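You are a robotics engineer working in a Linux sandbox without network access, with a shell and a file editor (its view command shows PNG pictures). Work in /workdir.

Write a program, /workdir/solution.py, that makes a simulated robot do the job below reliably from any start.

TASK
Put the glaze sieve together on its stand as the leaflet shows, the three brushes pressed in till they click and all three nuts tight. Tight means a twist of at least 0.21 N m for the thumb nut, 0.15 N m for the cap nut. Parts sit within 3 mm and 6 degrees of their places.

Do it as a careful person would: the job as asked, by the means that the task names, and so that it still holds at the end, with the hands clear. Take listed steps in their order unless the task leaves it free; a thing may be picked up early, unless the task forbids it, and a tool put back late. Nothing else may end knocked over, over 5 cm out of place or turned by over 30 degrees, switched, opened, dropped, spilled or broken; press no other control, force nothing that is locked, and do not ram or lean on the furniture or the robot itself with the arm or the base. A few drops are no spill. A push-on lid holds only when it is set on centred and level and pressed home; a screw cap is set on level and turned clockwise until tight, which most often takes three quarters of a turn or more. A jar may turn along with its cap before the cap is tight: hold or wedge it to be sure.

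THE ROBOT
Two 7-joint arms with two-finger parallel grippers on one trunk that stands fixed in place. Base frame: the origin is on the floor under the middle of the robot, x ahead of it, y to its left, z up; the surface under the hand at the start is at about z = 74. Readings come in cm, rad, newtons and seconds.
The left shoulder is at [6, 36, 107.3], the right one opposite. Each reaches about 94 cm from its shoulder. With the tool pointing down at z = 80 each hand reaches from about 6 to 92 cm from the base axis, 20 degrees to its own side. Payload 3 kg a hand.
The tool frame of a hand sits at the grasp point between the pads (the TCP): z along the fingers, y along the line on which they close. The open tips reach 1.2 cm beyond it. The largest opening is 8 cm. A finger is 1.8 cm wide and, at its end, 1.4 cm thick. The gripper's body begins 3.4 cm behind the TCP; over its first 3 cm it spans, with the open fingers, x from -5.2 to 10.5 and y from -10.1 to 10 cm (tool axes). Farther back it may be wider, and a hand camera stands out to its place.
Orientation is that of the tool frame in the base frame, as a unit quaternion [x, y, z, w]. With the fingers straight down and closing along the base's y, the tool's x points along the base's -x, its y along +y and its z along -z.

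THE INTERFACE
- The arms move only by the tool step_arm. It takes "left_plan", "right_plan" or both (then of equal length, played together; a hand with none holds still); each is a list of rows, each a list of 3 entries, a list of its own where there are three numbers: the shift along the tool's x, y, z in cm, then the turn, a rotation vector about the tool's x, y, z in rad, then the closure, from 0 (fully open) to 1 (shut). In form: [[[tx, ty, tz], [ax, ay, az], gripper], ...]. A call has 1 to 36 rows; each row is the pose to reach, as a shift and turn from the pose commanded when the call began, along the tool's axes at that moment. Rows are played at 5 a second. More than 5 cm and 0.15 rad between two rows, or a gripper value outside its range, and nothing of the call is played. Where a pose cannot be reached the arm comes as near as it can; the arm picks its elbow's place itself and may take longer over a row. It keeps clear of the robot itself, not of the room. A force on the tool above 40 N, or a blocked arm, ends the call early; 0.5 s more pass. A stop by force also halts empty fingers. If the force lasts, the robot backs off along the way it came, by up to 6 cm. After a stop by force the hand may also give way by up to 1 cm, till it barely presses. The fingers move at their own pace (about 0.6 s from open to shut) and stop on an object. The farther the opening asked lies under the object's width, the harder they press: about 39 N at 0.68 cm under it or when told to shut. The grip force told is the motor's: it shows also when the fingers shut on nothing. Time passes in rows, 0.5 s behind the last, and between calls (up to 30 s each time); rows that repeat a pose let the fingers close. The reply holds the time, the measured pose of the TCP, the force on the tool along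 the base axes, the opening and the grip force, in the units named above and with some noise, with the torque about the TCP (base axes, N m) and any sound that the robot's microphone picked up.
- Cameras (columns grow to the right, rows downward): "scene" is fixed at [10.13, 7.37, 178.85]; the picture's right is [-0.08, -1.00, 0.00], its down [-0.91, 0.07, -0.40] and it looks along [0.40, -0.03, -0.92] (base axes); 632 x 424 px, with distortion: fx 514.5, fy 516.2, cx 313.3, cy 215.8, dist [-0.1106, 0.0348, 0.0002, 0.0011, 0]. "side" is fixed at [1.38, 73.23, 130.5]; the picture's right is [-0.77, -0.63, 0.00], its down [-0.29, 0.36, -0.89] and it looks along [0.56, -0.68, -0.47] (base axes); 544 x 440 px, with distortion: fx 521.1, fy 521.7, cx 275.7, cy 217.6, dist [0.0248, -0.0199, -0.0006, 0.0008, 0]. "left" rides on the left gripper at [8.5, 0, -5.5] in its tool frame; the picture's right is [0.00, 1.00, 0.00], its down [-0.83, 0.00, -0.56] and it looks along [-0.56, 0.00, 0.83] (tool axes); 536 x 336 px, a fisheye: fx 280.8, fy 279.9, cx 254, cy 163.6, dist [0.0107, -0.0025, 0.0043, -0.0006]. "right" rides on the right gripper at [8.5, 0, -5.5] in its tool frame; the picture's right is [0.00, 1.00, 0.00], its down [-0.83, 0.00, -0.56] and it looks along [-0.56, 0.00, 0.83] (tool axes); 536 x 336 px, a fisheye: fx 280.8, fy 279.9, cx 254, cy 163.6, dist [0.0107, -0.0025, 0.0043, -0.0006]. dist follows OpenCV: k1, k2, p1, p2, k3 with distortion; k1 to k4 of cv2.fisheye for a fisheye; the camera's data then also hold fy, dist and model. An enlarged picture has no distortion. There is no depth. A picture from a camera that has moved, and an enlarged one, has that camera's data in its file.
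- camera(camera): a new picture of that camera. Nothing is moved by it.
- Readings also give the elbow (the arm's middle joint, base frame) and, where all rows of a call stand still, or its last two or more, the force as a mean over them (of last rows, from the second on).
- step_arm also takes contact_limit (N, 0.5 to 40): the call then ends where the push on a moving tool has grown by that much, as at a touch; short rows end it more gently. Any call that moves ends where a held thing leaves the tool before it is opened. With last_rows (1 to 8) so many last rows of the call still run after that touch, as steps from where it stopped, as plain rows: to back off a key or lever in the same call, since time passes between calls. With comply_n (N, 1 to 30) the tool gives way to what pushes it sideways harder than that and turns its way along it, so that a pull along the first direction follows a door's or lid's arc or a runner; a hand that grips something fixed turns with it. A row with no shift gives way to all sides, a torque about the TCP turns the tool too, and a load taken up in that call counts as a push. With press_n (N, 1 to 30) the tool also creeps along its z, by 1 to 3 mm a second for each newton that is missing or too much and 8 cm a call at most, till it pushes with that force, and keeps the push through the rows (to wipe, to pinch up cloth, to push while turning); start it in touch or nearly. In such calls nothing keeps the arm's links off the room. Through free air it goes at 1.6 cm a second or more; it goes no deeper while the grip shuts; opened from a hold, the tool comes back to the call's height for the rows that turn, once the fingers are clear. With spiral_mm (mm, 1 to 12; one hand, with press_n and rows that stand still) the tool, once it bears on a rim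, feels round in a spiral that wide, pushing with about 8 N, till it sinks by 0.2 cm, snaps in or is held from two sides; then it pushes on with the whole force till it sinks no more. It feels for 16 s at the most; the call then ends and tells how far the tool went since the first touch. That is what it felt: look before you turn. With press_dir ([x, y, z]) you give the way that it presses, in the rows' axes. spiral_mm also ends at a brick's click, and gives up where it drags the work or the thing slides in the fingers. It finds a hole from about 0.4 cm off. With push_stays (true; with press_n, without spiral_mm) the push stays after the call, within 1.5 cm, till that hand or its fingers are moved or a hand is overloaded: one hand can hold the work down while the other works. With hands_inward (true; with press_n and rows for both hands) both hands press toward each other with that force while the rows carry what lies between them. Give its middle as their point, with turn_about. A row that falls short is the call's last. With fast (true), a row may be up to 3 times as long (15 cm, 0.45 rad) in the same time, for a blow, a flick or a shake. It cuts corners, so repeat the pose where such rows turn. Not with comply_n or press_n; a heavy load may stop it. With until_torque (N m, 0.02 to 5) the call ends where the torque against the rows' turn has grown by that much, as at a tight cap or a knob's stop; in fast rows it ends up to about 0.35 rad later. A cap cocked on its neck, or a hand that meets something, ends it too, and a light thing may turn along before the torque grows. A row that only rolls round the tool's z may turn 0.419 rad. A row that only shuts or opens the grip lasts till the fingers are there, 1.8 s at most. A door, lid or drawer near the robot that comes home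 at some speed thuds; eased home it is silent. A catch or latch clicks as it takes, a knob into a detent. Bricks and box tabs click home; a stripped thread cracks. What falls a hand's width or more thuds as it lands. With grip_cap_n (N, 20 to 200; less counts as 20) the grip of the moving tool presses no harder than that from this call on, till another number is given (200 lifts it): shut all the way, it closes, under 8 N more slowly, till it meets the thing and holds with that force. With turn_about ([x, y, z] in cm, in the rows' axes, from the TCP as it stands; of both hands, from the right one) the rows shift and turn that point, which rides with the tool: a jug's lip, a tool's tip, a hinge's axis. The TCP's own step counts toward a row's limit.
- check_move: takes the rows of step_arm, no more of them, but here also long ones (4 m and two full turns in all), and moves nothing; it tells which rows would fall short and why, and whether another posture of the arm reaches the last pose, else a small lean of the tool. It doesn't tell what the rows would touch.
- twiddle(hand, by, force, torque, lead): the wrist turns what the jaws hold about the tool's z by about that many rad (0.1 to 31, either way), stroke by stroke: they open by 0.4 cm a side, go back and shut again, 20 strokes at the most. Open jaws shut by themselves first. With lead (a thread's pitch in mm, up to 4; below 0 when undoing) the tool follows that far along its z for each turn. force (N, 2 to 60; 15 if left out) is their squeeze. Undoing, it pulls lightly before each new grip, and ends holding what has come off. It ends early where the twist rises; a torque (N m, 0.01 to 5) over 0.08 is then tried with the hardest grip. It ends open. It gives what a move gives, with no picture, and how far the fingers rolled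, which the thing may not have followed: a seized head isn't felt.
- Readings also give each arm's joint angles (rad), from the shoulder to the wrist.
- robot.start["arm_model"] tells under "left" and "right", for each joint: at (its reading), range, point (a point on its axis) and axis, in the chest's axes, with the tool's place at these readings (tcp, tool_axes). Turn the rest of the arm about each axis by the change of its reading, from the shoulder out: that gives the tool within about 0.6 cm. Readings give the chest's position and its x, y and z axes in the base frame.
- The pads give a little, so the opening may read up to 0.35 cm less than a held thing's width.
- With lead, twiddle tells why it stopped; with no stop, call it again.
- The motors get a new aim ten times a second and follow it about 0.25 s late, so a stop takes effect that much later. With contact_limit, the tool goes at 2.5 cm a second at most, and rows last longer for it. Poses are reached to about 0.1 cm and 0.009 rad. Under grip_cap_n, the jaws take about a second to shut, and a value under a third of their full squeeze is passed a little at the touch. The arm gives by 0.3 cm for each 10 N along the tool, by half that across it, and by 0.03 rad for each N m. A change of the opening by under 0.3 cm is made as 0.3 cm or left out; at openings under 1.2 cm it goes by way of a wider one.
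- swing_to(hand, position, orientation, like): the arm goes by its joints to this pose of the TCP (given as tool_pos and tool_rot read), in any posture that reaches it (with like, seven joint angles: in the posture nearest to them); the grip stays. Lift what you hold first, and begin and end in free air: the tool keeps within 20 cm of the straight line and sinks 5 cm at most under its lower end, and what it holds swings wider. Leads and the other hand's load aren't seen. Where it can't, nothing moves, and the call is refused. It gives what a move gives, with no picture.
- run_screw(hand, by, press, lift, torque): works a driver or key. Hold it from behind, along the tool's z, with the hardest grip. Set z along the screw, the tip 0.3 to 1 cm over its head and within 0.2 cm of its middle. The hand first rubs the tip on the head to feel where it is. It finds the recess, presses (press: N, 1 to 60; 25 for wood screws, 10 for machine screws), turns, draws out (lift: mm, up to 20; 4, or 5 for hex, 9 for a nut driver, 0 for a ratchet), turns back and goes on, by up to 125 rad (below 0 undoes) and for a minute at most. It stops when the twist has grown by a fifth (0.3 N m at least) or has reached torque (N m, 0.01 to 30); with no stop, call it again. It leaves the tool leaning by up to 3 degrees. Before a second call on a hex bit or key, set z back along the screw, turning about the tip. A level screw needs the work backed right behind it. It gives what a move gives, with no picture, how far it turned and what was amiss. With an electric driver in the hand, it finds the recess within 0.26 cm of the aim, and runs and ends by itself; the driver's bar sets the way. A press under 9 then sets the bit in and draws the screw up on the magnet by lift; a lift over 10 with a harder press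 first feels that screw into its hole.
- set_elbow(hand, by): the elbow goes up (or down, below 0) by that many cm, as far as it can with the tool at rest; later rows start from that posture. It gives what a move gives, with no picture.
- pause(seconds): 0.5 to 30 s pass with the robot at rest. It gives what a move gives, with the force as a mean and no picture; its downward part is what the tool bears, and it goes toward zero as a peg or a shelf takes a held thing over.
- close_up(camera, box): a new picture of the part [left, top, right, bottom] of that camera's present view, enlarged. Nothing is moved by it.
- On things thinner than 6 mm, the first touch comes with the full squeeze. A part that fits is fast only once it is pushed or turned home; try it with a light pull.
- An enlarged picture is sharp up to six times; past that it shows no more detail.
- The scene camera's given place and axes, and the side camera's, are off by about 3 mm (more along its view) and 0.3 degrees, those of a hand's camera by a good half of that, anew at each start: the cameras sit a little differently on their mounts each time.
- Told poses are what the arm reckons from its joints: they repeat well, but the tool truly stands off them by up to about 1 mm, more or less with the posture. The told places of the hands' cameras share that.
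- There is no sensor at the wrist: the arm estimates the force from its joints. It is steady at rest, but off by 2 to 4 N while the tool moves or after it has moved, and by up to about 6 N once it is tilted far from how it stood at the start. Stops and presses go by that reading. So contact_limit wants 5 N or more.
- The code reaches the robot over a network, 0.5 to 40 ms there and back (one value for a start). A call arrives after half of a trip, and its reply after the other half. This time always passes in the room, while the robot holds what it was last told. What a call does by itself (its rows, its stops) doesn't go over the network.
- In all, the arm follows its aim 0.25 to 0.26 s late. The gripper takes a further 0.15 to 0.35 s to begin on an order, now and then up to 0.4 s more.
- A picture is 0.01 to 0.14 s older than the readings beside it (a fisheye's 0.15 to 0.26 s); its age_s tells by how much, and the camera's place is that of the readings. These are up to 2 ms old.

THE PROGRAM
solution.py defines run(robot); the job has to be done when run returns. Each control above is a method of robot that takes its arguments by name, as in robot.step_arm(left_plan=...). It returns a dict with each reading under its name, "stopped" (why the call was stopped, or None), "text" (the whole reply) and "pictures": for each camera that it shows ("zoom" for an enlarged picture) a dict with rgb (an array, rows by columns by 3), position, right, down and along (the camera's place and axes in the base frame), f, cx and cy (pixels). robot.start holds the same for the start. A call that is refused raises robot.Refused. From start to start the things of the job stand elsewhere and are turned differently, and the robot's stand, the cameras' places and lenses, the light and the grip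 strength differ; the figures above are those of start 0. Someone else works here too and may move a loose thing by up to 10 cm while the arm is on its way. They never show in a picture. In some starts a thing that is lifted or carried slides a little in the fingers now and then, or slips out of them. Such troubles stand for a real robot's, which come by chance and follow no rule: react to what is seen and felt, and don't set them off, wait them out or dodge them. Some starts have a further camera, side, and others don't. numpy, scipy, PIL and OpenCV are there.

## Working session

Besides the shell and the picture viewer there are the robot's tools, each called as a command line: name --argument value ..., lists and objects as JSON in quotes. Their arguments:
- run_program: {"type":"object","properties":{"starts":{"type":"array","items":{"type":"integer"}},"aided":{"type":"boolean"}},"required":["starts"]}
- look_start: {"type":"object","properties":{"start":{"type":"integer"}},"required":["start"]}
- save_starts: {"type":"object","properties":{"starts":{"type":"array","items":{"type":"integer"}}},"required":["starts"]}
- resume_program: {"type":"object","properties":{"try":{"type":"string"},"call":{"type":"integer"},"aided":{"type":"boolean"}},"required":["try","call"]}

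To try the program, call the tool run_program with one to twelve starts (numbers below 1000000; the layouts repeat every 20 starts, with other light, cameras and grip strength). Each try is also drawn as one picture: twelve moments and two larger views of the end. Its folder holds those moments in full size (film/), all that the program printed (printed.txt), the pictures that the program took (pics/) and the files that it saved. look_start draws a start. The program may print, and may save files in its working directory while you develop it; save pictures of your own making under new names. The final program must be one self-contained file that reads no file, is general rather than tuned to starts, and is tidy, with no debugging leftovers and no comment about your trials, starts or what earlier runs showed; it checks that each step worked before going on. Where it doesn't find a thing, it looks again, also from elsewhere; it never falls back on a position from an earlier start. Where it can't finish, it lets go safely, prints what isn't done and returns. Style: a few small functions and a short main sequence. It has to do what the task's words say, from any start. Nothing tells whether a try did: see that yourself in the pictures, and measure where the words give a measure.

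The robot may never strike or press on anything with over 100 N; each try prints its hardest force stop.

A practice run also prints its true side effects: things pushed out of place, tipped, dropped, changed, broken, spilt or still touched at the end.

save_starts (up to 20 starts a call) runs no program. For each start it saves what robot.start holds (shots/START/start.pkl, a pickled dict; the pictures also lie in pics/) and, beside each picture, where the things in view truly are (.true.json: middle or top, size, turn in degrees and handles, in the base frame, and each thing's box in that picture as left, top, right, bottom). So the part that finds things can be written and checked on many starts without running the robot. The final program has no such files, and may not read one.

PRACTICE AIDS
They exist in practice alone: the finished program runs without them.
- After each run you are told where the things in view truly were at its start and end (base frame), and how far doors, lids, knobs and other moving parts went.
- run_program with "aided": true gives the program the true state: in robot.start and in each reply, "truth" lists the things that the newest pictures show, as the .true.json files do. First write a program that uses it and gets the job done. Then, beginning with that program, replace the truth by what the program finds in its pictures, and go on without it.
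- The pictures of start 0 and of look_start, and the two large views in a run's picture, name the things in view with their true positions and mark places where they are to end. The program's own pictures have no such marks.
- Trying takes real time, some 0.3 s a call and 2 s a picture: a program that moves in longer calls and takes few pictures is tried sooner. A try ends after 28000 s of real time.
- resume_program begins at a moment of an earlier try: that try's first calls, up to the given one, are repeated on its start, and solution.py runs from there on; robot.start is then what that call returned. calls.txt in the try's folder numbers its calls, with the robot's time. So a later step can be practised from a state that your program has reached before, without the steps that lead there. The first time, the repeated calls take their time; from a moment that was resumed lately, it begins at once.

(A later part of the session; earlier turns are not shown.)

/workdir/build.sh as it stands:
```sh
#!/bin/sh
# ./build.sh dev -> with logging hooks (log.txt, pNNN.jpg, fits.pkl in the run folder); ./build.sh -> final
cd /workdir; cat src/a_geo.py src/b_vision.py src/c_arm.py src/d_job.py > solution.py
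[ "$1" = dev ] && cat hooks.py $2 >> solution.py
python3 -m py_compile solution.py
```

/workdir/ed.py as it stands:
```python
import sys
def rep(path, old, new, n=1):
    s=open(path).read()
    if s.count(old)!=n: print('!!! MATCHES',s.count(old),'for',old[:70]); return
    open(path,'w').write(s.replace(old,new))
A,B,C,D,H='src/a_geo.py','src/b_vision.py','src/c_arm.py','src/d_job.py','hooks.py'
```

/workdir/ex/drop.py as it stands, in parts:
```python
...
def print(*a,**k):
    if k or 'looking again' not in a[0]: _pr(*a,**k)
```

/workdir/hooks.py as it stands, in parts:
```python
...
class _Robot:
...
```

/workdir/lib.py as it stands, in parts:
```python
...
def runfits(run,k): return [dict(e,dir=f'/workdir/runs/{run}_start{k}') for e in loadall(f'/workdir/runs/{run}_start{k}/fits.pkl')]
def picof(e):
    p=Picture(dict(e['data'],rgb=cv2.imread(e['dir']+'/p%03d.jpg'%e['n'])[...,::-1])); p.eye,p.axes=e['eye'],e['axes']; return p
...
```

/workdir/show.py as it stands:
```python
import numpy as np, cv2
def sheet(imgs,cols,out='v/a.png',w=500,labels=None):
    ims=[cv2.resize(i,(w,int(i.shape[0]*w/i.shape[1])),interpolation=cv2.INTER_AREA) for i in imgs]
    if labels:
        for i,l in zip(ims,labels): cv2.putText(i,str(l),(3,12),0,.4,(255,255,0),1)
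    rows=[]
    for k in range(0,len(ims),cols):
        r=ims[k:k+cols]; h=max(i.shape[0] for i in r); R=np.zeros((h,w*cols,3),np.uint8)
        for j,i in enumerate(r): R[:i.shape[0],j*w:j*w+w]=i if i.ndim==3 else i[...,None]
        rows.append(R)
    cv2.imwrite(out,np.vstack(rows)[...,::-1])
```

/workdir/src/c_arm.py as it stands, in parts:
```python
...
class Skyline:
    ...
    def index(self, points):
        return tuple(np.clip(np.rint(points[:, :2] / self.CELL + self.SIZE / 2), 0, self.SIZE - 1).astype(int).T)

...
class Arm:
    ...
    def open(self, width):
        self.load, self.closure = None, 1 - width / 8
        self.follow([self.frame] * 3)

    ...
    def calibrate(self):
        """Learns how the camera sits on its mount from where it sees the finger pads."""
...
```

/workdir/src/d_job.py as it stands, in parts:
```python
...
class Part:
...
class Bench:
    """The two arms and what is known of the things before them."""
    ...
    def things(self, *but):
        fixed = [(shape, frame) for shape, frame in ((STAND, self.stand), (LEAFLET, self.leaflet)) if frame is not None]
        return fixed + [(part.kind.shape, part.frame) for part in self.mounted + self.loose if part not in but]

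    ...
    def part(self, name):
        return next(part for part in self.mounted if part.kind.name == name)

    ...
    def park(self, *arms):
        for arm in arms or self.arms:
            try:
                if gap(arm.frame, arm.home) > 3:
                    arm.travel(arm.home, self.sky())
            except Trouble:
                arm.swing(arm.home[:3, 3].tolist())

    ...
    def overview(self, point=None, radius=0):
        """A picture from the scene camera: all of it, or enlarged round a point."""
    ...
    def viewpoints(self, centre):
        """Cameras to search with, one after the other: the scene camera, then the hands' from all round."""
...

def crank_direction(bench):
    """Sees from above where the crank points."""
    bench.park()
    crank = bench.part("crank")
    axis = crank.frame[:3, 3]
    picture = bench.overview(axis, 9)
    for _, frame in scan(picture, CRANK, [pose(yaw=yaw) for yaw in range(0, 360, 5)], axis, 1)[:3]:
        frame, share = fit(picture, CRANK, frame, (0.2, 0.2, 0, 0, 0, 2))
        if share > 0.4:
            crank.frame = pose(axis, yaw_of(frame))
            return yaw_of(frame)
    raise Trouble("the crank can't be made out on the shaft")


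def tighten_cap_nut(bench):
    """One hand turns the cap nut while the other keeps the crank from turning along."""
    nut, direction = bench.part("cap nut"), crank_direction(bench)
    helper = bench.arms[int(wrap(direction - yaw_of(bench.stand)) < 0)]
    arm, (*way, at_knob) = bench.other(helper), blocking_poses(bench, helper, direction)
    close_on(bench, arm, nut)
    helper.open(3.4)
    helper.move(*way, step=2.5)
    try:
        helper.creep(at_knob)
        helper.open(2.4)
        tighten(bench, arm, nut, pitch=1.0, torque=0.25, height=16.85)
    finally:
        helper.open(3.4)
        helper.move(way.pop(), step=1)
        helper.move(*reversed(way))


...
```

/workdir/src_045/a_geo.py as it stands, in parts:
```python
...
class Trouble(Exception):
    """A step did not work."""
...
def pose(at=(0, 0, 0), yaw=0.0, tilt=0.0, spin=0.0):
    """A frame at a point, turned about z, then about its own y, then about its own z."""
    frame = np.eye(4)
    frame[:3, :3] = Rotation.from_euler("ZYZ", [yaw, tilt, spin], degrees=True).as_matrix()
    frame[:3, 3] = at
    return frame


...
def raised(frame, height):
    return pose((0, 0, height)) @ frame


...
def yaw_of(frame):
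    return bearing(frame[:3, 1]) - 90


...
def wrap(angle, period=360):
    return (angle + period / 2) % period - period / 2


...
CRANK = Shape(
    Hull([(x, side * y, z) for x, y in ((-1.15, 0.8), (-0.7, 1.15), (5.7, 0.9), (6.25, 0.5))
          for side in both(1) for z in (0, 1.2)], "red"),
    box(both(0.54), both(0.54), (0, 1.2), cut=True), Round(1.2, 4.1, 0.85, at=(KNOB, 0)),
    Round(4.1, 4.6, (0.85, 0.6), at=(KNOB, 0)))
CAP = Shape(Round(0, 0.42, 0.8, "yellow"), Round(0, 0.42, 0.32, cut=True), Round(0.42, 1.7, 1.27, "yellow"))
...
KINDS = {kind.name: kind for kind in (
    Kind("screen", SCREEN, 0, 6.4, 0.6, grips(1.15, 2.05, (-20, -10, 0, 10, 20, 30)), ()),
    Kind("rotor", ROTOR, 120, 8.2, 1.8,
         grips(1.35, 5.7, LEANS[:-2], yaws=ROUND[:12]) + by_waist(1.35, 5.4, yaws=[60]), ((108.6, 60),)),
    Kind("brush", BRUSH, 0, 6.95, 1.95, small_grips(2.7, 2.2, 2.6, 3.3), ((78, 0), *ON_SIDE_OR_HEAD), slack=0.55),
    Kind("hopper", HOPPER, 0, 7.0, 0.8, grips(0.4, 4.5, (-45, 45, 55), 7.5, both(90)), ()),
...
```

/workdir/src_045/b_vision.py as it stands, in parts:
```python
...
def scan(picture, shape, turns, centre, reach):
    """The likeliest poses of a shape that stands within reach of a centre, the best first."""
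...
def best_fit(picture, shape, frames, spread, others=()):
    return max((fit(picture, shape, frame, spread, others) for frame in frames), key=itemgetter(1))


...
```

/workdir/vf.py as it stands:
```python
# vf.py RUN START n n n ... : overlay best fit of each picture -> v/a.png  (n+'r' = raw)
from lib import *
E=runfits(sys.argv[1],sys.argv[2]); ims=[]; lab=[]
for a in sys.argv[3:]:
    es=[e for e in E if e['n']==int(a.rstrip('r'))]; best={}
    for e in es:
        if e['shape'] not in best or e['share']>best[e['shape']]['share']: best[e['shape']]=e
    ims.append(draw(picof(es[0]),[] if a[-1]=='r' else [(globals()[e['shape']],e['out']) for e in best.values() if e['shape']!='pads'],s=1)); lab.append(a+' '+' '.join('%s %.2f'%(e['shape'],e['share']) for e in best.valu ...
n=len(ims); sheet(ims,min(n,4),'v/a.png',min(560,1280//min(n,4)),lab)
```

```bash
cd /workdir && W=220 ./lg 049 717 'MOUNT crank' 48 | grep -v "elbow\|recognise\|look_at\|lambda"; python3 - <<'E'
import sys; sys.path.insert(0,'/workdir')
from lib import *
for d in sorted(glob.glob('runs/039*')+glob.glob('runs/044*')+glob.glob('runs/049*')):
  last=None; out=[]
  for e in runfits(d[5:8],d.split('start')[1]):
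    t=[t for t in e['truth'] or [] if t['name']=='brass bush']
    if t and 85<t[0]['centre'][2]<90 and (t[0]['centre'][2],t[0]['tilt'])!=last: last=(t[0]['centre'][2],t[0]['tilt']); out.append('%s/%s %s'%(e['who'][:6],e['shape'],last))
  print(d[5:],*out)
E
```

```text
 968 1035 === MOUNT crank call 643
 980 1055 read_rotor [62.89 13.08 82.2 ] y-58.1 t0.0
 981 1055 in_reach plan_to_seat 0 None
 982 1055 in_reach plan_to_open_spot 50 crank 4.3 left [ 75. 18. 78. -122. 0. -10.] [ 44. 9. 78. -30. 0. -10.]
 995 1077 pick_up ok
1007 1089 step_arm 673 left {'cl': 7} [44.28, 8.65, 77.78] F [-0.8, 0.1, 1.6] w 1.71 []
1013 1094 stand_down ok
1013 1094 in_reach plan_to_seat 2 crank 4.0 left [ 49. 7. 75. -200. 0. 10.] [ 62. 13. 91. -148. 0. 10.]
1027 1115 pick_up ok
1035 1123 fit aim p163 CRANK 0.75 [63.02 13.11 93.5 ] y-148.6 t1.3 d [ 0.07 -0.01 0.02] ERR [ 0.09 -0.01 -0.04] y-148 t1
1036 1123 fit find_seat p163 SQUARE 0.81 [63.02 13.09 82.2 ] y-57.8 t0.0 d [0.13 0.01 0. ] 
1036 1123 aim goal [ 62.47 12.77 91.21 -147.73 -0.81 8.56] held [0.4 0.05 1.59]
1038 1125 fit aim p164 CRANK 0.73 [62.95 13.13 92.56] y-147.3 t0.3 d [-0.03 0.05 -0.05] ERR [-0. 0.04 -0.14] y-147 t1
1038 1125 fit find_seat p164 SQUARE 0.82 [63.06 13.13 82.2 ] y-58.2 t0.0 d [0.03 0.05 0. ] 
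1038 1125 aim goal [ 62.53 12.8 91.26 -148.31 -0.56 8.65] held [0.38 0.01 1.63]
1044 1131 step_arm 701 left {'cl': 10} [62.57, 12.78, 91.15] F [-0.5, 1.6, 3.3] w 2.13 []
1045 1131 set_in ok
1048 1133 turn_to_helper ok
1052 1138 fit is_seated p165 CRANK 0.67 [63. 13.05 89.57] y-122.5 t3.7 d [-0.06 -0.08 -0.13] ERR [ 0.04 -0.01 0. ] y-123 t5
1052 1138 fit is_seated p165 CRANK 0.67 [63. 13.05 89.58] y-122.5 t3.8 d [-0.06 -0.08 -0.17] ERR [ 0.04 -0.02 0.01] y-123 t5
1052 1138 leave_seated ok
1052 1138 === MOUNT cap nut call 709
1053 1138 in_reach plan_to_seat 150 cap nut 1.5 left [ 55. -6. 76. -90. 0. 0.] [ 63. 13. 93. -68. 0. 0.]
1063 1154 pick_up ok
1079 1167 SWING left [47.99, 20.0, 110.0]
1081 1168 SWING left [48.01, 19.98, 109.98]
1099 1183 step_arm 735 left {'cl': 7} [46.15, -0.78, 75.45] F [0.2, 1.2, 1.0] w 2.49 []
1104 1187 stand_down ok
1109 1199 free_hands ok
1116 1199 in_reach plan_to_seat 150 cap nut 1.7 left [ 46. -1. 76. -90. 0. 0.] [ 63. 13. 93. -68. 0. 0.]
1127 1220 pick_up ok
039_start300 is_sea/BUSH (88.1, 0) is_sea/CRANK (88.2, 0) find_n/CAP (88.2, 1) crank_/CRANK (88.2, 2)
039_start301 is_sea/BUSH (88.1, 0)
039_start302 is_sea/BUSH (88.1, 0)
039_start303 is_sea/BUSH (88.8, 3) readin/NUT (88.1, 0) is_sea/CAP (88.2, 0)
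039_start304 is_sea/BUSH (88.1, 0)
039_start308 is_sea/BUSH (88.1, 0) is_sea/CAP (88.2, 1) find_n/CAP (88.2, 2)
039_start309 is_sea/BUSH (88.2, 1) readin/NUT (88.1, 0) is_sea/CAP (88.2, 0)
039_start312 is_sea/BUSH (88.1, 0)
039_start314 is_sea/BUSH (88.1, 0)
039_start315 is_sea/BUSH (88.9, 0) readin/NUT (88.1, 0) is_sea/CRANK (88.2, 0)
039_start317 is_sea/BUSH (88.1, 0)
039_start319 is_sea/BUSH (88.1, 0) find_n/CAP (88.2, 1) crank_/CRANK (88.2, 2)
044_start500 is_sea/BUSH (88.1, 0)
044_start501 is_sea/BUSH (88.1, 0)
044_start508 is_sea/BUSH (88.1, 0) is_sea/CAP (88.2, 1) find_n/CAP (88.2, 2) crank_/CRANK (88.2, 1)
044_start511 is_sea/BUSH (88.1, 0)
044_start514 is_sea/BUSH (88.8, 0) readin/NUT (88.1, 0) find_n/CAP (88.2, 0)
044_start606 is_sea/BUSH (89.0, 0) readin/NUT (88.1, 0) find_n/CAP (88.2, 1)
044_start609 is_sea/BUSH (88.1, 0) is_sea/CRANK (88.2, 0) find_n/CAP (88.1, 0) find_n/CAP (88.2, 1)
044_start612 is_sea/BUSH (88.6, 1) readin/NUT (88.1, 0) is_sea/CRANK (88.2, 0) is_sea/CAP (88.2, 1) find_n/CAP (88.2, 2) crank_/CRANK (88.2, 1)
044_start613 is_sea/BUSH (88.1, 0)
044_start615 is_sea/BUSH (88.5, 1) readin/NUT (88.1, 0) is_sea/CAP (88.2, 0)
044_start617 is_sea/BUSH (88.1, 0)
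044_start619 is_sea/BUSH (88.1, 0) find_n/CAP (88.2, 1) crank_/CRANK (88.2, 0)
049_start705 is_sea/BUSH (88.4, 3) readin/NUT (88.1, 0) is_sea/CRANK (88.2, 0) is_sea/CAP (88.2, 1)
049_start708 is_sea/BUSH (88.8, 0) readin/NUT (88.2, 0)
049_start711 is_sea/BUSH (88.8, 1) readin/NUT (88.1, 0) is_sea/CAP (88.2, 1)
049_start717 is_sea/BUSH (88.1, 0) is_sea/CAP (88.4, 3) find_n/CAP (88.4, 2)
```

```bash
cd /workdir && cat > t63.py <<'E'
from lib import *
from multiprocessing import Pool
def work(d):
    out=[]; seen=set()
    for e in runfits(d[5:8],d.split('start')[1]):
        t=[t for t in e['truth'] or [] if t['name']=='sieve crank']
        if e['who']!='crank_direction' or not t or e['n'] in seen: continue
        seen.add(e['n']); p=picof(e); F=e['frame']; cap=[(CAP,raised(F,1.2))]
        for name,(fs,sp,o) in {'now':([F],(.2,.2,0,0,0,2),[]),'cap':([F],(.2,.2,0,0,0,2),cap),'2 starts':([F,F@pose(tilt=5)],(.2,.2,0,0,0,2),[]),'2 starts cap':([F,F@pose(tilt=5)],(.2,.2,0,0,0,2),cap),'2 starts cap 3':([F,F@pose(tilt=5)],(.2,.2,0,0,0,3),cap)}.items():
            G,s=best_fit(p,CRANK,fs,sp,o); out.append((name,t[0]['tilt']>2,s,wrap(yaw_of(G)-t[0]['yaw'])))
    return out
R=sum(Pool(2).map(work,sorted(glob.glob('runs/039*')+glob.glob('runs/04[49]*')),1),[])
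for tilt in (False,True):
  for name in dict.fromkeys(r[0] for r in R):
    x=np.array([r[2:] for r in R if r[:2]==(name,tilt)]); print(tilt,'%-15s n%d share min %.2f mean %.2f | err sd %.2f max %.1f'%(name,len(x),x[:,0].min(),x[:,0].mean(),x[:,1].std(),abs(x[:,1]).max()))
E
time OMP_NUM_THREADS=1 python3 t63.py
```

```text
False now             n52 share min 0.50 mean 0.60 | err sd 0.59 max 1.5
False cap             n52 share min 0.62 mean 0.72 | err sd 0.52 max 1.2
False 2 starts        n52 share min 0.51 mean 0.60 | err sd 0.66 max 1.7
False 2 starts cap    n52 share min 0.62 mean 0.72 | err sd 0.59 max 1.5
False 2 starts cap 3  n52 share min 0.65 mean 0.72 | err sd 0.58 max 1.7
True now             n43 share min 0.37 mean 0.51 | err sd 1.92 max 5.4
True cap             n43 share min 0.42 mean 0.60 | err sd 1.86 max 4.0
True 2 starts        n43 share min 0.46 mean 0.56 | err sd 1.81 max 5.5
True 2 starts cap    n43 share min 0.55 mean 0.68 | err sd 0.70 max 2.1
True 2 starts cap 3  n43 share min 0.57 mean 0.68 | err sd 0.61 max 1.7
real	0m18.155s
user	0m32.926s
sys	0m0.241s
```

```bash
cd /workdir && python3 - <<'E'
from ed import *
s=open(D).read()
a=s.index('def crank_direction'); b=s.index('def tighten_cap_nut')
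s=s[:a]+'''def crank_direction(bench):
    """Sees from above where the crank points. It droops a little as long as its nut is loose."""
    crank = bench.part("crank")
    axis, turns = crank.frame[:3, 3], [pose(yaw=yaw) for yaw in range(0, 360, 5)]
    for view, _, _, hand in bench.viewpoints(axis - (0, 0, 8)):
        with suppress(Trouble):
            picture = view(axis, 9)
            found = [frame for _, frame in scan(picture, CRANK, turns, axis, 1)[:3]]
            guesses = [frame @ pose(tilt=droop) for frame in (*found, crank.frame) for droop in (0, 5)]
            frame, share = best_fit(picture, CRANK, guesses, (0.2, 0.2, 0, 0, 0, 3), bench.things(crank) + hand)
            if share > 0.48:
                crank.frame = pose(axis, yaw_of(frame))
                return yaw_of(frame)
    raise Trouble("the crank can't be made out on the shaft")


'''+s[b:]
open(D,'w').write(s)
E
cat > ex/cd.py <<'E'
def run(robot):
    robot=_Robot(robot); b=Bench(robot); b.park()
    for arm in b.arms: arm.calibrate()
    b.stand=pose((63.0,7.1,74),9.5); b.leaflet=b.stand@pose((23,-4,0)); b.overview()
    for name,at,yaw in [('screen',(0,0),0),('rotor',(0,0),200),('hopper',(0,0),0),('bridge',(0,0),90),('bush',(0,0),0),('thumb nut',(0,9.7),0),('thumb nut',(0,-9.7),0),('crank',(0,0),0),('cap nut',(0,0),0)]:
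        b.mounted.append(Part(KINDS[name],b.stand@pose((*at,KINDS[name].seat),yaw)))
    F=b.part('crank').frame; V=b.viewpoints(F[:3,3]-(0,0,8))
    for v in V:
        b.viewpoints=lambda c:[v]; b.part('crank').frame=F
        try: print(wrap(crank_direction(b)))
        except Trouble as e: print(e)
E
./build.sh dev ex/cd.py; tail -1 runs/049_start711/calls.txt
```

```text
912 1501.9 s close_up
```

resume_program --try "049_start711" --call 912 --aided true

```text
start 711: the program ran to its end; ended at 1609 s after 58 calls; force stops 1, the hardest at 40 N; side effects: none; picture: runs/050_start711/film.png
truly, at the start (base frame, cm): mesh screen middle [48.5, 24.3, 75.8], turned -4.0 degrees; brush rotor middle [54.7, -33.2, 78.9], turned 140.0 degrees; sieve hopper middle [65.3, 28.7, 77.0], turned 99.0 degrees; sieve bridge middle [73.0, -24.2, 74.6], turned -53.0 degrees; brass bush middle [86.4, -18.4, 75.1], turned -94.0 degrees; sieve crank middle [52.4, -12.9, 76.3], turned -116.0 degrees; sieve brush middle [79.9, 18.5, 75.7], turned -163.0 degrees; sieve brush middle [53.3, 5.9, 75.7], turned -151.0 degrees; sieve brush middle [56.2, -21.0, 75.7], turned 47.0 degrees; thumb nut middle [42.3, 10.9, 74.7], turned -9.0 degrees; thumb nut middle [53.1, -1.5, 74.7], turned -179.0 degrees; cap nut middle [70.9, -8.6, 74.9], turned -55.0 degrees; catch bowl middle [63.0, 7.1, 76.3], turned 9.0 degrees
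truly, at the end (base frame, cm): mesh screen middle [63.0, 7.1, 82.2], turned 6.0 degrees; brush rotor middle [62.3, 6.6, 87.1], turned 120.0 degrees; sieve hopper middle [63.1, 7.1, 84.0], turned 155.0 degrees; sieve bridge middle [63.0, 7.0, 87.6], turned 100.0 degrees; brass bush middle [63.0, 7.1, 88.2], turned 174.0 degrees; sieve crank middle [61.5, 9.3, 91.7], turned 120.0 degrees; sieve brush middle [60.2, 5.4, 82.6], turned -104.0 degrees; sieve brush middle [63.0, 10.4, 82.6], turned 120.0 degrees; sieve brush middle [65.9, 5.4, 82.6], turned -65.0 degrees; thumb nut middle [64.6, -2.5, 89.7], turned 141.0 degrees; thumb nut middle [61.5, 16.7, 89.7], turned -86.0 degrees; cap nut middle [63.0, 7.1, 92.3], turned 67.0 degrees
121.64512488473531
120.19851240403659
122.29106990665832
119.11632768421009
123.12265591998778
122.80941612262086
120.08840528400208
the crank can't be made out on the shaft
122.26680395148628
```

```bash
cd /workdir && ./build.sh dev && cp -r src src_051
```

```text
(no output)
```

run_program --starts '[805,806,808,809,811,812,813,817,818,819,831,801]'

```text
start 805: the program ran to its end; ended at 1474 s after 627 calls; force stops 0; side effects: none; picture: runs/051_start805/film.png
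truly, at the start (base frame, cm): mesh screen middle [51.7, 46.2, 75.8], turned -114.0 degrees; brush rotor middle [55.0, -12.0, 78.9], turned -59.0 degrees; sieve hopper middle [72.7, 34.9, 77.0], turned 111.0 degrees; sieve bridge middle [70.8, -29.8, 74.6], turned 143.0 degrees; brass bush middle [54.2, -22.2, 75.1], turned 115.0 degrees; sieve crank middle [78.2, 10.4, 76.3], turned 97.0 degrees; sieve brush middle [58.6, -2.2, 75.7], turned -8.0 degrees; sieve brush middle [48.2, 8.5, 75.7], turned -162.0 degrees; sieve brush middle [76.4, 1.7, 75.7], turned 42.0 degrees; thumb nut middle [53.6, 24.4, 74.7], turned -163.0 degrees; thumb nut middle [48.0, 25.4, 74.7], turned 31.0 degrees; cap nut middle [82.3, -8.3, 74.9], turned -55.0 degrees; catch bowl middle [66.7, 12.1, 76.3], turned 2.0 degrees
truly, at the end (base frame, cm): mesh screen middle [66.7, 12.1, 82.2], turned -139.0 degrees; brush rotor middle [67.6, 12.1, 87.1], turned -92.0 degrees; sieve hopper middle [66.7, 12.1, 84.0], turned 135.0 degrees; sieve bridge middle [66.7, 12.2, 87.6], turned -88.0 degrees; brass bush middle [66.8, 12.1, 88.2], turned 89.0 degrees; sieve crank middle [66.9, 9.6, 91.9], turned -87.0 degrees; sieve brush middle [70.0, 12.0, 82.6], turned 110.0 degrees; sieve brush middle [65.2, 15.1, 82.6], turned 56.0 degrees; sieve brush middle [65.0, 9.3, 82.6], turned 106.0 degrees; thumb nut middle [66.4, 21.8, 89.0], turned 95.0 degrees; thumb nut middle [67.1, 2.4, 89.0], turned -3.0 degrees; cap nut middle [66.7, 12.1, 91.7], turned -125.0 degrees
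The sieve is together.
real 1704 s

start 806: the program ran to its end; ended at 1451 s after 671 calls; force stops 0; side effects: none; picture: runs/051_start806/film.png
truly, at the start (base frame, cm): mesh screen middle [53.6, 22.3, 75.8], turned 107.0 degrees; brush rotor middle [45.3, -23.6, 78.9], turned 113.0 degrees; sieve hopper middle [86.7, 28.8, 77.0], turned 65.0 degrees; sieve bridge middle [64.4, -22.8, 74.6], turned -29.0 degrees; brass bush middle [71.0, -36.6, 75.1], turned 55.0 degrees; sieve crank middle [53.1, 5.7, 76.3], turned -177.0 degrees; sieve brush middle [76.4, 8.5, 75.7], turned -4.0 degrees; sieve brush middle [53.8, -3.5, 75.7], turned -127.0 degrees; sieve brush middle [75.8, -5.6, 75.7], turned 41.0 degrees; thumb nut middle [56.2, -12.1, 74.7], turned 48.0 degrees; thumb nut middle [71.0, 29.9, 74.7], turned -104.0 degrees; cap nut middle [76.1, 13.3, 74.9], turned -59.0 degrees; catch bowl middle [65.3, 4.1, 76.3], turned -7.0 degrees
truly, at the end (base frame, cm): mesh screen middle [65.4, 4.2, 82.2], turned 100.0 degrees; brush rotor middle [66.2, 4.0, 87.1], turned -101.0 degrees; sieve hopper middle [65.3, 4.1, 84.0], turned 71.0 degrees; sieve bridge middle [65.3, 4.2, 87.6], turned 83.0 degrees; brass bush middle [65.4, 4.2, 88.2], turned 77.0 degrees; sieve crank middle [65.1, 1.7, 91.9], turned -96.0 degrees; sieve brush middle [64.3, 7.3, 82.6], turned 105.0 degrees; sieve brush middle [68.6, 3.6, 82.6], turned -4.0 degrees; sieve brush middle [63.2, 1.7, 82.6], turned 133.0 degrees; thumb nut middle [64.0, -5.5, 89.0], turned 49.0 degrees; thumb nut middle [66.5, 13.7, 89.0], turned -159.0 degrees; cap nut middle [65.4, 4.2, 91.7], turned -150.0 degrees
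The sieve is together.
real 1731 s

start 808: the program ran to its end; ended at 1456 s after 627 calls; force stops 0; side effects: none; picture: runs/051_start808/film.png
truly, at the start (base frame, cm): mesh screen middle [51.3, 29.7, 75.8], turned -103.0 degrees; brush rotor middle [41.6, -1.3, 78.9], turned 176.0 degrees; sieve hopper middle [71.9, 38.7, 77.0], turned -93.0 degrees; sieve bridge middle [69.8, -19.4, 74.6], turned -39.0 degrees; brass bush middle [53.9, -23.3, 75.1], turned -133.0 degrees; sieve crank middle [72.4, 23.0, 76.3], turned 38.0 degrees; sieve brush middle [38.4, -23.4, 75.7], turned 7.0 degrees; sieve brush middle [49.0, 10.4, 75.7], turned -4.0 degrees; sieve brush middle [46.1, -17.8, 75.7], turned -127.0 degrees; thumb nut middle [62.3, -1.8, 74.7], turned 70.0 degrees; thumb nut middle [44.6, 20.2, 74.7], turned 159.0 degrees; cap nut middle [49.3, 16.9, 74.9], turned 105.0 degrees; catch bowl middle [60.7, 13.2, 76.3], turned -13.0 degrees
truly, at the end (base frame, cm): mesh screen middle [60.7, 13.3, 82.2], turned -118.0 degrees; brush rotor middle [61.5, 13.1, 87.1], turned -106.0 degrees; sieve hopper middle [60.7, 13.2, 84.0], turned -102.0 degrees; sieve bridge middle [60.7, 13.3, 87.6], turned 77.0 degrees; brass bush middle [60.7, 13.4, 88.2], turned -118.0 degrees; sieve crank middle [60.2, 10.9, 91.9], turned -101.0 degrees; sieve brush middle [63.8, 12.5, 82.6], turned -50.0 degrees; sieve brush middle [59.8, 16.6, 82.7], turned -100.0 degrees; sieve brush middle [58.3, 11.1, 82.7], turned 31.0 degrees; thumb nut middle [58.5, 3.8, 89.0], turned 32.0 degrees; thumb nut middle [62.8, 22.7, 89.0], turned 143.0 degrees; cap nut middle [60.7, 13.4, 91.7], turned 128.0 degrees
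The sieve is together.
real 1689 s

start 809: the program ran to its end; ended at 1399 s after 613 calls; force stops 0; side effects: none; picture: runs/051_start809/film.png
truly, at the start (base frame, cm): mesh screen middle [48.3, 28.8, 75.8], turned 98.0 degrees; brush rotor middle [44.7, -12.8, 78.9], turned -4.0 degrees; sieve hopper middle [68.2, 31.4, 77.0], turned 92.0 degrees; sieve bridge middle [71.6, -24.9, 74.6], turned -97.0 degrees; brass bush middle [59.7, -25.3, 75.1], turned 77.0 degrees; sieve crank middle [85.7, -24.2, 76.3], turned -160.0 degrees; sieve brush middle [42.0, -24.2, 75.7], turned -106.0 degrees; sieve brush middle [53.0, -33.9, 75.7], turned 165.0 degrees; sieve brush middle [73.2, -4.3, 75.7], turned -53.0 degrees; thumb nut middle [48.2, 9.9, 74.7], turned -39.0 degrees; thumb nut middle [55.0, -13.7, 74.7], turned 105.0 degrees; cap nut middle [45.5, 5.1, 74.9], turned -3.0 degrees; catch bowl middle [63.1, 4.2, 76.3], turned -6.0 degrees
truly, at the end (base frame, cm): mesh screen middle [63.1, 4.3, 82.2], turned 83.0 degrees; brush rotor middle [64.0, 4.1, 87.1], turned -99.0 degrees; sieve hopper middle [63.1, 4.2, 84.0], turned 68.0 degrees; sieve bridge middle [63.0, 4.2, 87.6], turned -95.0 degrees; brass bush middle [63.1, 4.3, 88.2], turned 101.0 degrees; sieve crank middle [63.0, 1.7, 91.9], turned -93.0 degrees; sieve brush middle [61.9, 7.3, 82.6], turned -52.0 degrees; sieve brush middle [61.1, 1.7, 82.6], turned -15.0 degrees; sieve brush middle [66.4, 3.7, 82.6], turned 22.0 degrees; thumb nut middle [64.0, 13.9, 89.0], turned -40.0 degrees; thumb nut middle [62.1, -5.4, 89.0], turned 90.0 degrees; cap nut middle [63.2, 4.2, 91.7], turned -113.0 degrees
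The sieve is together.
real 1600 s

start 811: the program ran to its end; ended at 1618 s after 717 calls; force stops 0; side effects: none; picture: runs/051_start811/film.png
truly, at the start (base frame, cm): mesh screen middle [48.5, 24.3, 75.8], turned -4.0 degrees; brush rotor middle [54.7, -33.2, 78.9], turned 140.0 degrees; sieve hopper middle [65.3, 28.7, 77.0], turned 99.0 degrees; sieve bridge middle [73.0, -24.2, 74.6], turned -53.0 degrees; brass bush middle [86.4, -18.4, 75.1], turned -94.0 degrees; sieve crank middle [52.4, -12.9, 76.3], turned -116.0 degrees; sieve brush middle [79.9, 18.4, 75.7], turned -163.0 degrees; sieve brush middle [53.3, 5.9, 75.7], turned -151.0 degrees; sieve brush middle [56.1, -21.1, 75.7], turned 47.0 degrees; thumb nut middle [42.3, 10.9, 74.7], turned -9.0 degrees; thumb nut middle [53.1, -1.6, 74.7], turned -179.0 degrees; cap nut middle [70.9, -8.6, 74.9], turned -55.0 degrees; catch bowl middle [63.0, 7.1, 76.3], turned 9.0 degrees
truly, at the end (base frame, cm): mesh screen middle [63.0, 7.0, 82.2], turned 7.0 degrees; brush rotor middle [63.8, 7.1, 87.1], turned -84.0 degrees; sieve hopper middle [63.0, 7.0, 84.0], turned 131.0 degrees; sieve bridge middle [63.1, 7.0, 87.6], turned 99.0 degrees; brass bush middle [63.0, 7.0, 88.1], turned -126.0 degrees; sieve crank middle [63.5, 4.6, 91.9], turned -79.0 degrees; sieve brush middle [66.3, 7.4, 82.6], turned 41.0 degrees; sieve brush middle [61.6, 4.0, 82.6], turned -82.0 degrees; sieve brush middle [61.0, 9.7, 82.6], turned 51.0 degrees; thumb nut middle [64.6, -2.5, 89.0], turned -26.0 degrees; thumb nut middle [61.5, 16.7, 89.0], turned 70.0 degrees; cap nut middle [63.0, 7.0, 91.7], turned -23.0 degrees
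the brush slipped out of the fingers; looking again
The sieve is together.
real 1836 s

start 812: the program ran to its end; ended at 1421 s after 614 calls; force stops 0; side effects: none; picture: runs/051_start812/film.png
truly, at the start (base frame, cm): mesh screen middle [46.8, 28.5, 75.8], turned -151.0 degrees; brush rotor middle [40.3, -24.5, 78.9], turned -163.0 degrees; sieve hopper middle [66.3, 26.1, 77.0], turned 101.0 degrees; sieve bridge middle [75.4, -34.5, 74.6], turned -91.0 degrees; brass bush middle [47.2, -15.2, 75.1], turned -61.0 degrees; sieve crank middle [66.9, -29.4, 76.3], turned -20.0 degrees; sieve brush middle [73.4, -6.1, 75.7], turned 167.0 degrees; sieve brush middle [50.2, -25.7, 75.7], turned -34.0 degrees; sieve brush middle [55.0, -41.2, 75.7], turned 84.0 degrees; thumb nut middle [72.8, -0.6, 74.7], turned -18.0 degrees; thumb nut middle [41.8, -9.9, 74.7], turned -85.0 degrees; cap nut middle [49.5, -36.6, 74.9], turned 130.0 degrees; catch bowl middle [61.0, -2.1, 76.3], turned -3.0 degrees; leaflet middle [92.2, -0.8, 87.3], turned -95.0 degrees
truly, at the end (base frame, cm): mesh screen middle [60.8, -2.1, 82.2], turned -145.0 degrees; brush rotor middle [61.7, -2.1, 87.1], turned -97.0 degrees; sieve hopper middle [61.0, -2.1, 84.0], turned 71.0 degrees; sieve bridge middle [60.9, -2.1, 87.6], turned -93.0 degrees; brass bush middle [60.9, -2.1, 88.1], turned -61.0 degrees; sieve crank middle [60.8, -4.5, 91.9], turned -91.0 degrees; sieve brush middle [59.5, 1.0, 82.6], turned 171.0 degrees; sieve brush middle [58.9, -4.7, 82.6], turned 142.0 degrees; sieve brush middle [64.1, -2.4, 82.6], turned 35.0 degrees; thumb nut middle [61.4, 7.6, 89.0], turned -163.0 degrees; thumb nut middle [60.5, -11.8, 89.0], turned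 -62.0 degrees; cap nut middle [60.8, -2.0, 91.7], turned 53.0 degrees
The sieve is together.
real 1610 s

start 813: the program ran to its end; ended at 1484 s after 663 calls; force stops 0; side effects: none; picture: runs/051_start813/film.png
truly, at the start (base frame, cm): mesh screen middle [53.6, 24.1, 75.8], turned -114.0 degrees; brush rotor middle [51.1, -13.3, 78.9], turned 104.0 degrees; sieve hopper middle [79.5, 24.3, 77.0], turned -5.0 degrees; sieve bridge middle [76.3, -20.1, 74.6], turned -120.0 degrees; brass bush middle [53.3, -31.4, 75.1], turned -118.0 degrees; sieve crank middle [78.0, -5.4, 76.3], turned 170.0 degrees; sieve brush middle [61.8, -18.1, 75.7], turned -107.0 degrees; sieve brush middle [46.1, -23.8, 75.7], turned -24.0 degrees; sieve brush middle [43.3, -34.7, 75.7], turned 22.0 degrees; thumb nut middle [56.9, 7.1, 74.7], turned 165.0 degrees; thumb nut middle [67.0, 26.8, 74.7], turned 158.0 degrees; cap nut middle [44.9, -1.8, 74.9], turned 134.0 degrees; catch bowl middle [66.1, 0.9, 76.3], turned -10.0 degrees
truly, at the end (base frame, cm): mesh screen middle [66.1, 1.0, 82.2], turned -121.0 degrees; brush rotor middle [66.9, 0.9, 87.1], turned -104.0 degrees; sieve hopper middle [66.1, 1.0, 84.0], turned -4.0 degrees; sieve bridge middle [66.1, 1.0, 87.6], turned -100.0 degrees; brass bush middle [66.1, 1.1, 88.2], turned -117.0 degrees; sieve crank middle [65.7, -1.4, 91.9], turned -99.0 degrees; sieve brush middle [63.8, -1.3, 82.6], turned 80.0 degrees; sieve brush middle [69.3, 0.3, 82.6], turned -98.0 degrees; sieve brush middle [65.2, 4.2, 82.6], turned 87.0 degrees; thumb nut middle [64.4, -8.6, 89.0], turned -178.0 degrees; thumb nut middle [67.8, 10.5, 89.0], turned 120.0 degrees; cap nut middle [66.1, 1.1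, 91.7], turned 134.0 degrees
The sieve is together.
real 1707 s

start 817: the program ran to its end; ended at 1461 s after 645 calls; force stops 0; side effects: none; picture: runs/051_start817/film.png
truly, at the start (base frame, cm): mesh screen middle [47.1, 36.3, 75.8], turned -146.0 degrees; brush rotor middle [60.0, -21.3, 78.9], turned -82.0 degrees; sieve hopper middle [68.0, 32.5, 77.0], turned -64.0 degrees; sieve bridge middle [76.5, -12.4, 74.6], turned -87.0 degrees; brass bush middle [48.1, -13.3, 75.1], turned 168.0 degrees; sieve crank middle [73.9, 15.2, 76.3], turned 68.0 degrees; sieve brush middle [72.9, 2.8, 75.7], turned -67.0 degrees; sieve brush middle [43.9, 12.0, 75.7], turned 98.0 degrees; sieve brush middle [71.1, -11.8, 75.7], turned 149.0 degrees; thumb nut middle [49.5, 3.8, 74.7], turned 76.0 degrees; thumb nut middle [54.2, -12.8, 74.7], turned 169.0 degrees; cap nut middle [55.0, -5.6, 74.9], turned 163.0 degrees; catch bowl middle [62.9, 13.0, 76.3], turned 3.0 degrees
truly, at the end (base frame, cm): mesh screen middle [62.9, 13.1, 82.2], turned -163.0 degrees; brush rotor middle [63.8, 13.1, 87.1], turned -90.0 degrees; sieve hopper middle [62.9, 13.1, 84.0], turned -47.0 degrees; sieve bridge middle [63.0, 13.1, 87.6], turned -87.0 degrees; brass bush middle [63.0, 13.2, 88.2], turned -162.0 degrees; sieve crank middle [63.3, 10.7, 91.9], turned -85.0 degrees; sieve brush middle [66.2, 13.1, 82.6], turned -17.0 degrees; sieve brush middle [61.3, 16.0, 82.7], turned -91.0 degrees; sieve brush middle [61.3, 10.2, 82.7], turned -128.0 degrees; thumb nut middle [62.4, 22.7, 89.0], turned 9.0 degrees; thumb nut middle [63.4, 3.3, 89.0], turned 167.0 degrees; cap nut middle [63.1, 13.1, 91.7], turned 77.0 degrees
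The sieve is together.
real 1707 s

start 818: the program ran to its end; ended at 1564 s after 664 calls; force stops 1, the hardest at 40 N; side effects: none; picture: runs/051_start818/film.png
truly, at the start (base frame, cm): mesh screen middle [63.4, 34.3, 75.8], turned 15.0 degrees; brush rotor middle [45.8, -16.2, 78.9], turned -94.0 degrees; sieve hopper middle [88.3, 26.2, 77.0], turned -80.0 degrees; sieve bridge middle [71.1, -35.7, 74.6], turned 92.0 degrees; brass bush middle [77.7, -9.9, 75.1], turned 123.0 degrees; sieve crank middle [81.5, 0.3, 76.3], turned 136.0 degrees; sieve brush middle [59.0, -36.6, 75.7], turned 93.0 degrees; sieve brush middle [48.9, -33.6, 75.7], turned 89.0 degrees; sieve brush middle [58.3, 9.0, 75.7], turned 142.0 degrees; thumb nut middle [52.3, 8.0, 74.7], turned 92.0 degrees; thumb nut middle [77.3, 12.2, 74.7], turned 138.0 degrees; cap nut middle [54.7, 1.2, 74.9], turned 15.0 degrees; catch bowl middle [67.8, 1.1, 76.3], turned -11.0 degrees
truly, at the end (base frame, cm): mesh screen middle [67.9, 1.1, 82.2], turned 13.0 degrees; brush rotor middle [68.7, 0.8, 87.1], turned -106.0 degrees; sieve hopper middle [67.8, 1.1, 84.0], turned -79.0 degrees; sieve bridge middle [67.9, 1.1, 87.6], turned 79.0 degrees; brass bush middle [67.9, 1.1, 88.2], turned 62.0 degrees; sieve crank middle [67.4, -1.4, 91.9], turned -100.0 degrees; sieve brush middle [71.1, 0.2, 82.6], turned 34.0 degrees; sieve brush middle [65.5, -1.2, 82.6], turned -96.0 degrees; sieve brush middle [67.1, 4.3, 82.6], turned 98.0 degrees; thumb nut middle [66.0, -8.4, 89.0], turned 121.0 degrees; thumb nut middle [69.7, 10.6, 89.0], turned 162.0 degrees; cap nut middle [67.9, 1.1, 91.7], turned -61.0 degrees
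The sieve is together.
real 1736 s

start 819: the program ran to its end; ended at 1684 s after 781 calls; force stops 0; side effects: none; picture: runs/051_start819/film.png
truly, at the start (base frame, cm): mesh screen middle [45.5, 38.0, 75.8], turned -159.0 degrees; brush rotor middle [42.6, -32.4, 78.9], turned 173.0 degrees; sieve hopper middle [64.6, 28.4, 77.0], turned 66.0 degrees; sieve bridge middle [56.2, -34.8, 74.6], turned 87.0 degrees; brass bush middle [48.7, -14.2, 75.1], turned -137.0 degrees; sieve crank middle [43.8, -1.5, 76.3], turned 107.0 degrees; sieve brush middle [54.2, -8.3, 75.7], turned -50.0 degrees; sieve brush middle [79.7, -19.2, 75.7], turned -26.0 degrees; sieve brush middle [46.1, -24.2, 75.7], turned 86.0 degrees; thumb nut middle [42.2, -10.5, 74.7], turned -172.0 degrees; thumb nut middle [38.0, 9.9, 74.7], turned -161.0 degrees; cap nut middle [35.6, -10.5, 74.9], turned -138.0 degrees; catch bowl middle [55.4, 5.3, 76.3], turned -4.0 degrees; leaflet middle [87.7, 8.2, 87.3], turned -98.0 degrees
truly, at the end (base frame, cm): mesh screen middle [55.3, 5.2, 82.2], turned 175.0 degrees; brush rotor middle [56.1, 5.1, 87.1], turned -97.0 degrees; sieve hopper middle [55.4, 5.2, 84.0], turned 74.0 degrees; sieve bridge middle [55.4, 5.3, 87.6], turned 87.0 degrees; brass bush middle [55.3, 5.2, 88.2], turned -110.0 degrees; sieve crank middle [55.3, 2.7, 91.9], turned -91.0 degrees; sieve brush middle [53.4, 2.6, 82.6], turned -78.0 degrees; sieve brush middle [58.6, 4.8, 82.6], turned 114.0 degrees; sieve brush middle [54.0, 8.2, 82.6], turned 151.0 degrees; thumb nut middle [54.8, -4.4, 89.0], turned -134.0 degrees; thumb nut middle [56.0, 15.0, 89.0], turned 85.0 degrees; cap nut middle [55.3, 5.2, 91.7], turned -90.0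 degrees
the brush has shifted in the fingers; looking again
the brush has shifted in the fingers; looking again
the crank slipped out of the fingers; looking again
The sieve is together.
real 1951 s

start 831: the program ran to its end; ended at 1535 s after 680 calls; force stops 0; side effects: none; picture: runs/051_start831/film.png
truly, at the start (base frame, cm): mesh screen middle [48.5, 24.3, 75.8], turned -4.0 degrees; brush rotor middle [54.7, -33.2, 78.9], turned 140.0 degrees; sieve hopper middle [65.3, 28.7, 77.0], turned 99.0 degrees; sieve bridge middle [73.0, -24.2, 74.6], turned -53.0 degrees; brass bush middle [86.4, -18.4, 75.1], turned -94.0 degrees; sieve crank middle [52.4, -12.9, 76.3], turned -116.0 degrees; sieve brush middle [79.9, 18.4, 75.7], turned -163.0 degrees; sieve brush middle [53.3, 5.9, 75.7], turned -151.0 degrees; sieve brush middle [56.1, -21.1, 75.7], turned 47.0 degrees; thumb nut middle [42.3, 10.9, 74.7], turned -9.0 degrees; thumb nut middle [53.1, -1.6, 74.7], turned -179.0 degrees; cap nut middle [70.9, -8.6, 74.9], turned -55.0 degrees; catch bowl middle [63.0, 7.1, 76.3], turned 9.0 degrees
truly, at the end (base frame, cm): mesh screen middle [63.1, 7.0, 82.2], turned 6.0 degrees; brush rotor middle [63.9, 7.1, 87.1], turned -83.0 degrees; sieve hopper middle [63.0, 7.0, 84.0], turned 132.0 degrees; sieve bridge middle [63.0, 7.0, 87.6], turned 99.0 degrees; brass bush middle [63.1, 7.0, 88.1], turned -143.0 degrees; sieve crank middle [63.7, 4.6, 91.9], turned -77.0 degrees; sieve brush middle [66.4, 7.5, 82.6], turned 44.0 degrees; sieve brush middle [61.9, 4.0, 82.6], turned -83.0 degrees; sieve brush middle [61.1, 9.7, 82.6], turned 102.0 degrees; thumb nut middle [64.6, -2.5, 89.0], turned -11.0 degrees; thumb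 nut middle [61.5, 16.7, 89.0], turned 78.0 degrees; cap nut middle [63.1, 7.0, 91.7], turned -16.0 degrees
The sieve is together.
real 1761 s

start 801: the program ran to its end; ended at 1536 s after 707 calls; force stops 0; side effects: none; picture: runs/051_start801/film.png
truly, at the start (base frame, cm): mesh screen middle [41.5, 29.8, 75.8], turned 82.0 degrees; brush rotor middle [60.8, -11.9, 78.9], turned 157.0 degrees; sieve hopper middle [60.6, 36.4, 77.0], turned -115.0 degrees; sieve bridge middle [75.3, -15.0, 74.6], turned -74.0 degrees; brass bush middle [73.9, 3.0, 75.1], turned -21.0 degrees; sieve crank middle [71.0, 15.5, 76.3], turned 81.0 degrees; sieve brush middle [46.9, -15.7, 75.7], turned 107.0 degrees; sieve brush middle [41.6, 14.5, 75.7], turned 77.0 degrees; sieve brush middle [59.2, -22.8, 75.7], turned 106.0 degrees; thumb nut middle [36.6, 6.5, 74.7], turned -140.0 degrees; thumb nut middle [45.3, -22.7, 74.7], turned 30.0 degrees; cap nut middle [47.0, 17.4, 74.9], turned 130.0 degrees; catch bowl middle [56.2, 7.2, 76.3], turned 7.0 degrees
truly, at the end (base frame, cm): mesh screen middle [56.3, 7.3, 82.2], turned 88.0 degrees; brush rotor middle [57.1, 7.3, 87.1], turned -88.0 degrees; sieve hopper middle [56.3, 7.2, 84.0], turned -125.0 degrees; sieve bridge middle [56.3, 7.2, 87.6], turned -83.0 degrees; brass bush middle [56.3, 7.2, 88.1], turned -152.0 degrees; sieve crank middle [56.6, 4.8, 91.9], turned -82.0 degrees; sieve brush middle [54.7, 4.4, 82.6], turned -81.0 degrees; sieve brush middle [54.5, 10.1, 82.6], turned -110.0 degrees; sieve brush middle [59.6, 7.4, 82.6], turned 46.0 degrees; thumb nut middle [55.1, 16.9, 89.0], turned -156.0 degrees; thumb nut middle [57.4, -2.4, 89.0], turned 54.0 degrees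; cap nut middle [56.3, 7.3, 91.7], turned -17.0 degrees
the thumb nut slipped out of the fingers; looking again
the crank slipped out of the fingers; looking again
The sieve is together.
real 1749 s
```

```bash
cd /workdir && W=170 ./lg 051 819 '' 400 | grep -B7 "has shifted" | grep -v elbow; grep -h "fit aim.*BRUSH" runs/04[0145]*/log.txt runs/051*/log.txt | awk '{print int($7*20)/20}' | sort | uniq -c | tr '\n' ' '
```

```text
 481 310 recognise p061 brush r2 0.78 [ 79.84 -19.23 74. ] y0.0 t0.0
 481 310 look_at ok 0.11
 486 315 pick_up ok
 505 331 fit aim p062 BRUSH 0.63 [56.56 2.36 84.32] y97.6 t1.4 d [-0.04 -0.06 -0.06] 
 506 331 fit find_seat p062 ROTOR 0.60 [55.43 5.42 82.2 ] y56.9 t0.0 d [0.34 0.12 0. ] 
 506 331 aim goal [ 56.89 2.56 84.56 -62.67 0.64 8.91] held [-0.64 -0.04 3.55]
 509 333 fit aim p063 BRUSH 0.45 [56.76 2.88 83.12] y97.6 t4.0 d [-0.17 0.4 -0.53] 
 509 333 aim TROUBLE the brush has shifted in the fingers
 509 333 set_in TROUBLE the brush has shifted in the fingers
--
 599 399 recognise p092 brush r2 0.75 [ 79.85 -19.06 74. ] y0.0 t0.0
 599 399 look_at ok 0.06
 602 403 pick_up ok
 614 416 fit aim p093 BRUSH 0.65 [56.66 2.26 84.4 ] y17.1 t1.0 d [ 0.06 -0.08 -0.14] 
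 614 416 fit find_seat p093 ROTOR 0.59 [55.42 5.48 82.2 ] y57.0 t0.0 d [0.33 0.17 0. ] 
 614 416 aim goal [ 56.91 2.54 84.59 -62.78 0.29 11.08] held [-0.71 -0.01 3.57]
 617 418 fit aim p094 BRUSH 0.44 [56.78 2.9 83.12] y17.0 t3.6 d [-0.06 0.36 -0.49] 
 617 418 aim TROUBLE the brush has shifted in the fingers
 617 418 set_in TROUBLE the brush has shifted in the fingers
      1 0.4       2 0.45       6 0.5       7 0.55      19 0.6      26 0.65      60 0.7     121 0.75     110 0.8      19 0.85       1 0.9 
```

```bash
cd /workdir && OMP_NUM_THREADS=1 python3 vf.py 051 819 62r 62 63r 63; W=170 ./lg 051 819 '' 400 | grep -A22 "617 418 set_in" | grep -v elbow
```

```text
 617 418 set_in TROUBLE the brush has shifted in the fingers
 627 430 step_arm 295 right {'cl': 7} [79.83, -19.01, 77.58] F [1.5, -1.0, 1.1] w 2.67 []
 632 435 recognise p095 brush r2 0.76 [ 79.9 -18.96 74. ] y0.0 t0.0
 632 435 look_at ok 0.15
 632 435 stand_down ok
 639 446 free_hands ok
 703 446 in_reach plan_to_seat 7 brush 8.9 right [ 80. -19. 77. 200. -0. 10.] [ 57. 2. 84. -63. 0. 10.]
 713 485 recognise p123 brush r2 0.78 [ 79.97 -19.04 74. ] y0.0 t0.0
 713 485 look_at ok 0.13
 715 489 pick_up ok
 729 505 fit aim p124 BRUSH 0.66 [56.66 2.39 84.47] y97.3 t1.2 d [-0.05 0.11 -0.01] 
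 729 505 fit find_seat p124 ROTOR 0.61 [55.43 5.44 82.2 ] y57.0 t0.0 d [0.33 0.13 0. ] 
 729 505 aim goal [ 56.91 2.5 84.5 -62.8 0.39 8.76] held [-0.54 -0.02 3.51]
 732 507 fit aim p125 BRUSH 0.47 [56.95 2.67 83.61] y97.3 t1.3 d [0.08 0.17 0.01] 
 732 507 fit find_seat p125 ROTOR 0.60 [55.42 5.44 82.2 ] y57.0 t0.0 d [-0. -0. 0.] 
 732 507 aim goal [ 56.86 2.4 84.45 -62.78 -0.74 7.98] held [-0.43 0.14 3.48]
 739 513 step_arm 358 right {'cl': 10} [56.88, 2.47, 84.54] F [0.6, 0.5, 6.4] w 2.67 []
 740 514 set_in ok
 744 517 fit find_seat p126 ROTOR 0.56 [55.44 5.36 82.2 ] y55.6 t0.0 d [ 0.02 -0.07 0. ] 
 744 517 fit is_seated p126 BRUSH 0.54 [56.8 2.38 80.93] y97.5 t1.7 d [-0.06 -0.01 -0.02] 
 744 517 fit is_seated p126 BRUSH 0.53 [56.77 2.44 80.97] y97.5 t1.4 d [-0.1 0.06 -0.11] 
 744 517 leave_seated ok
```

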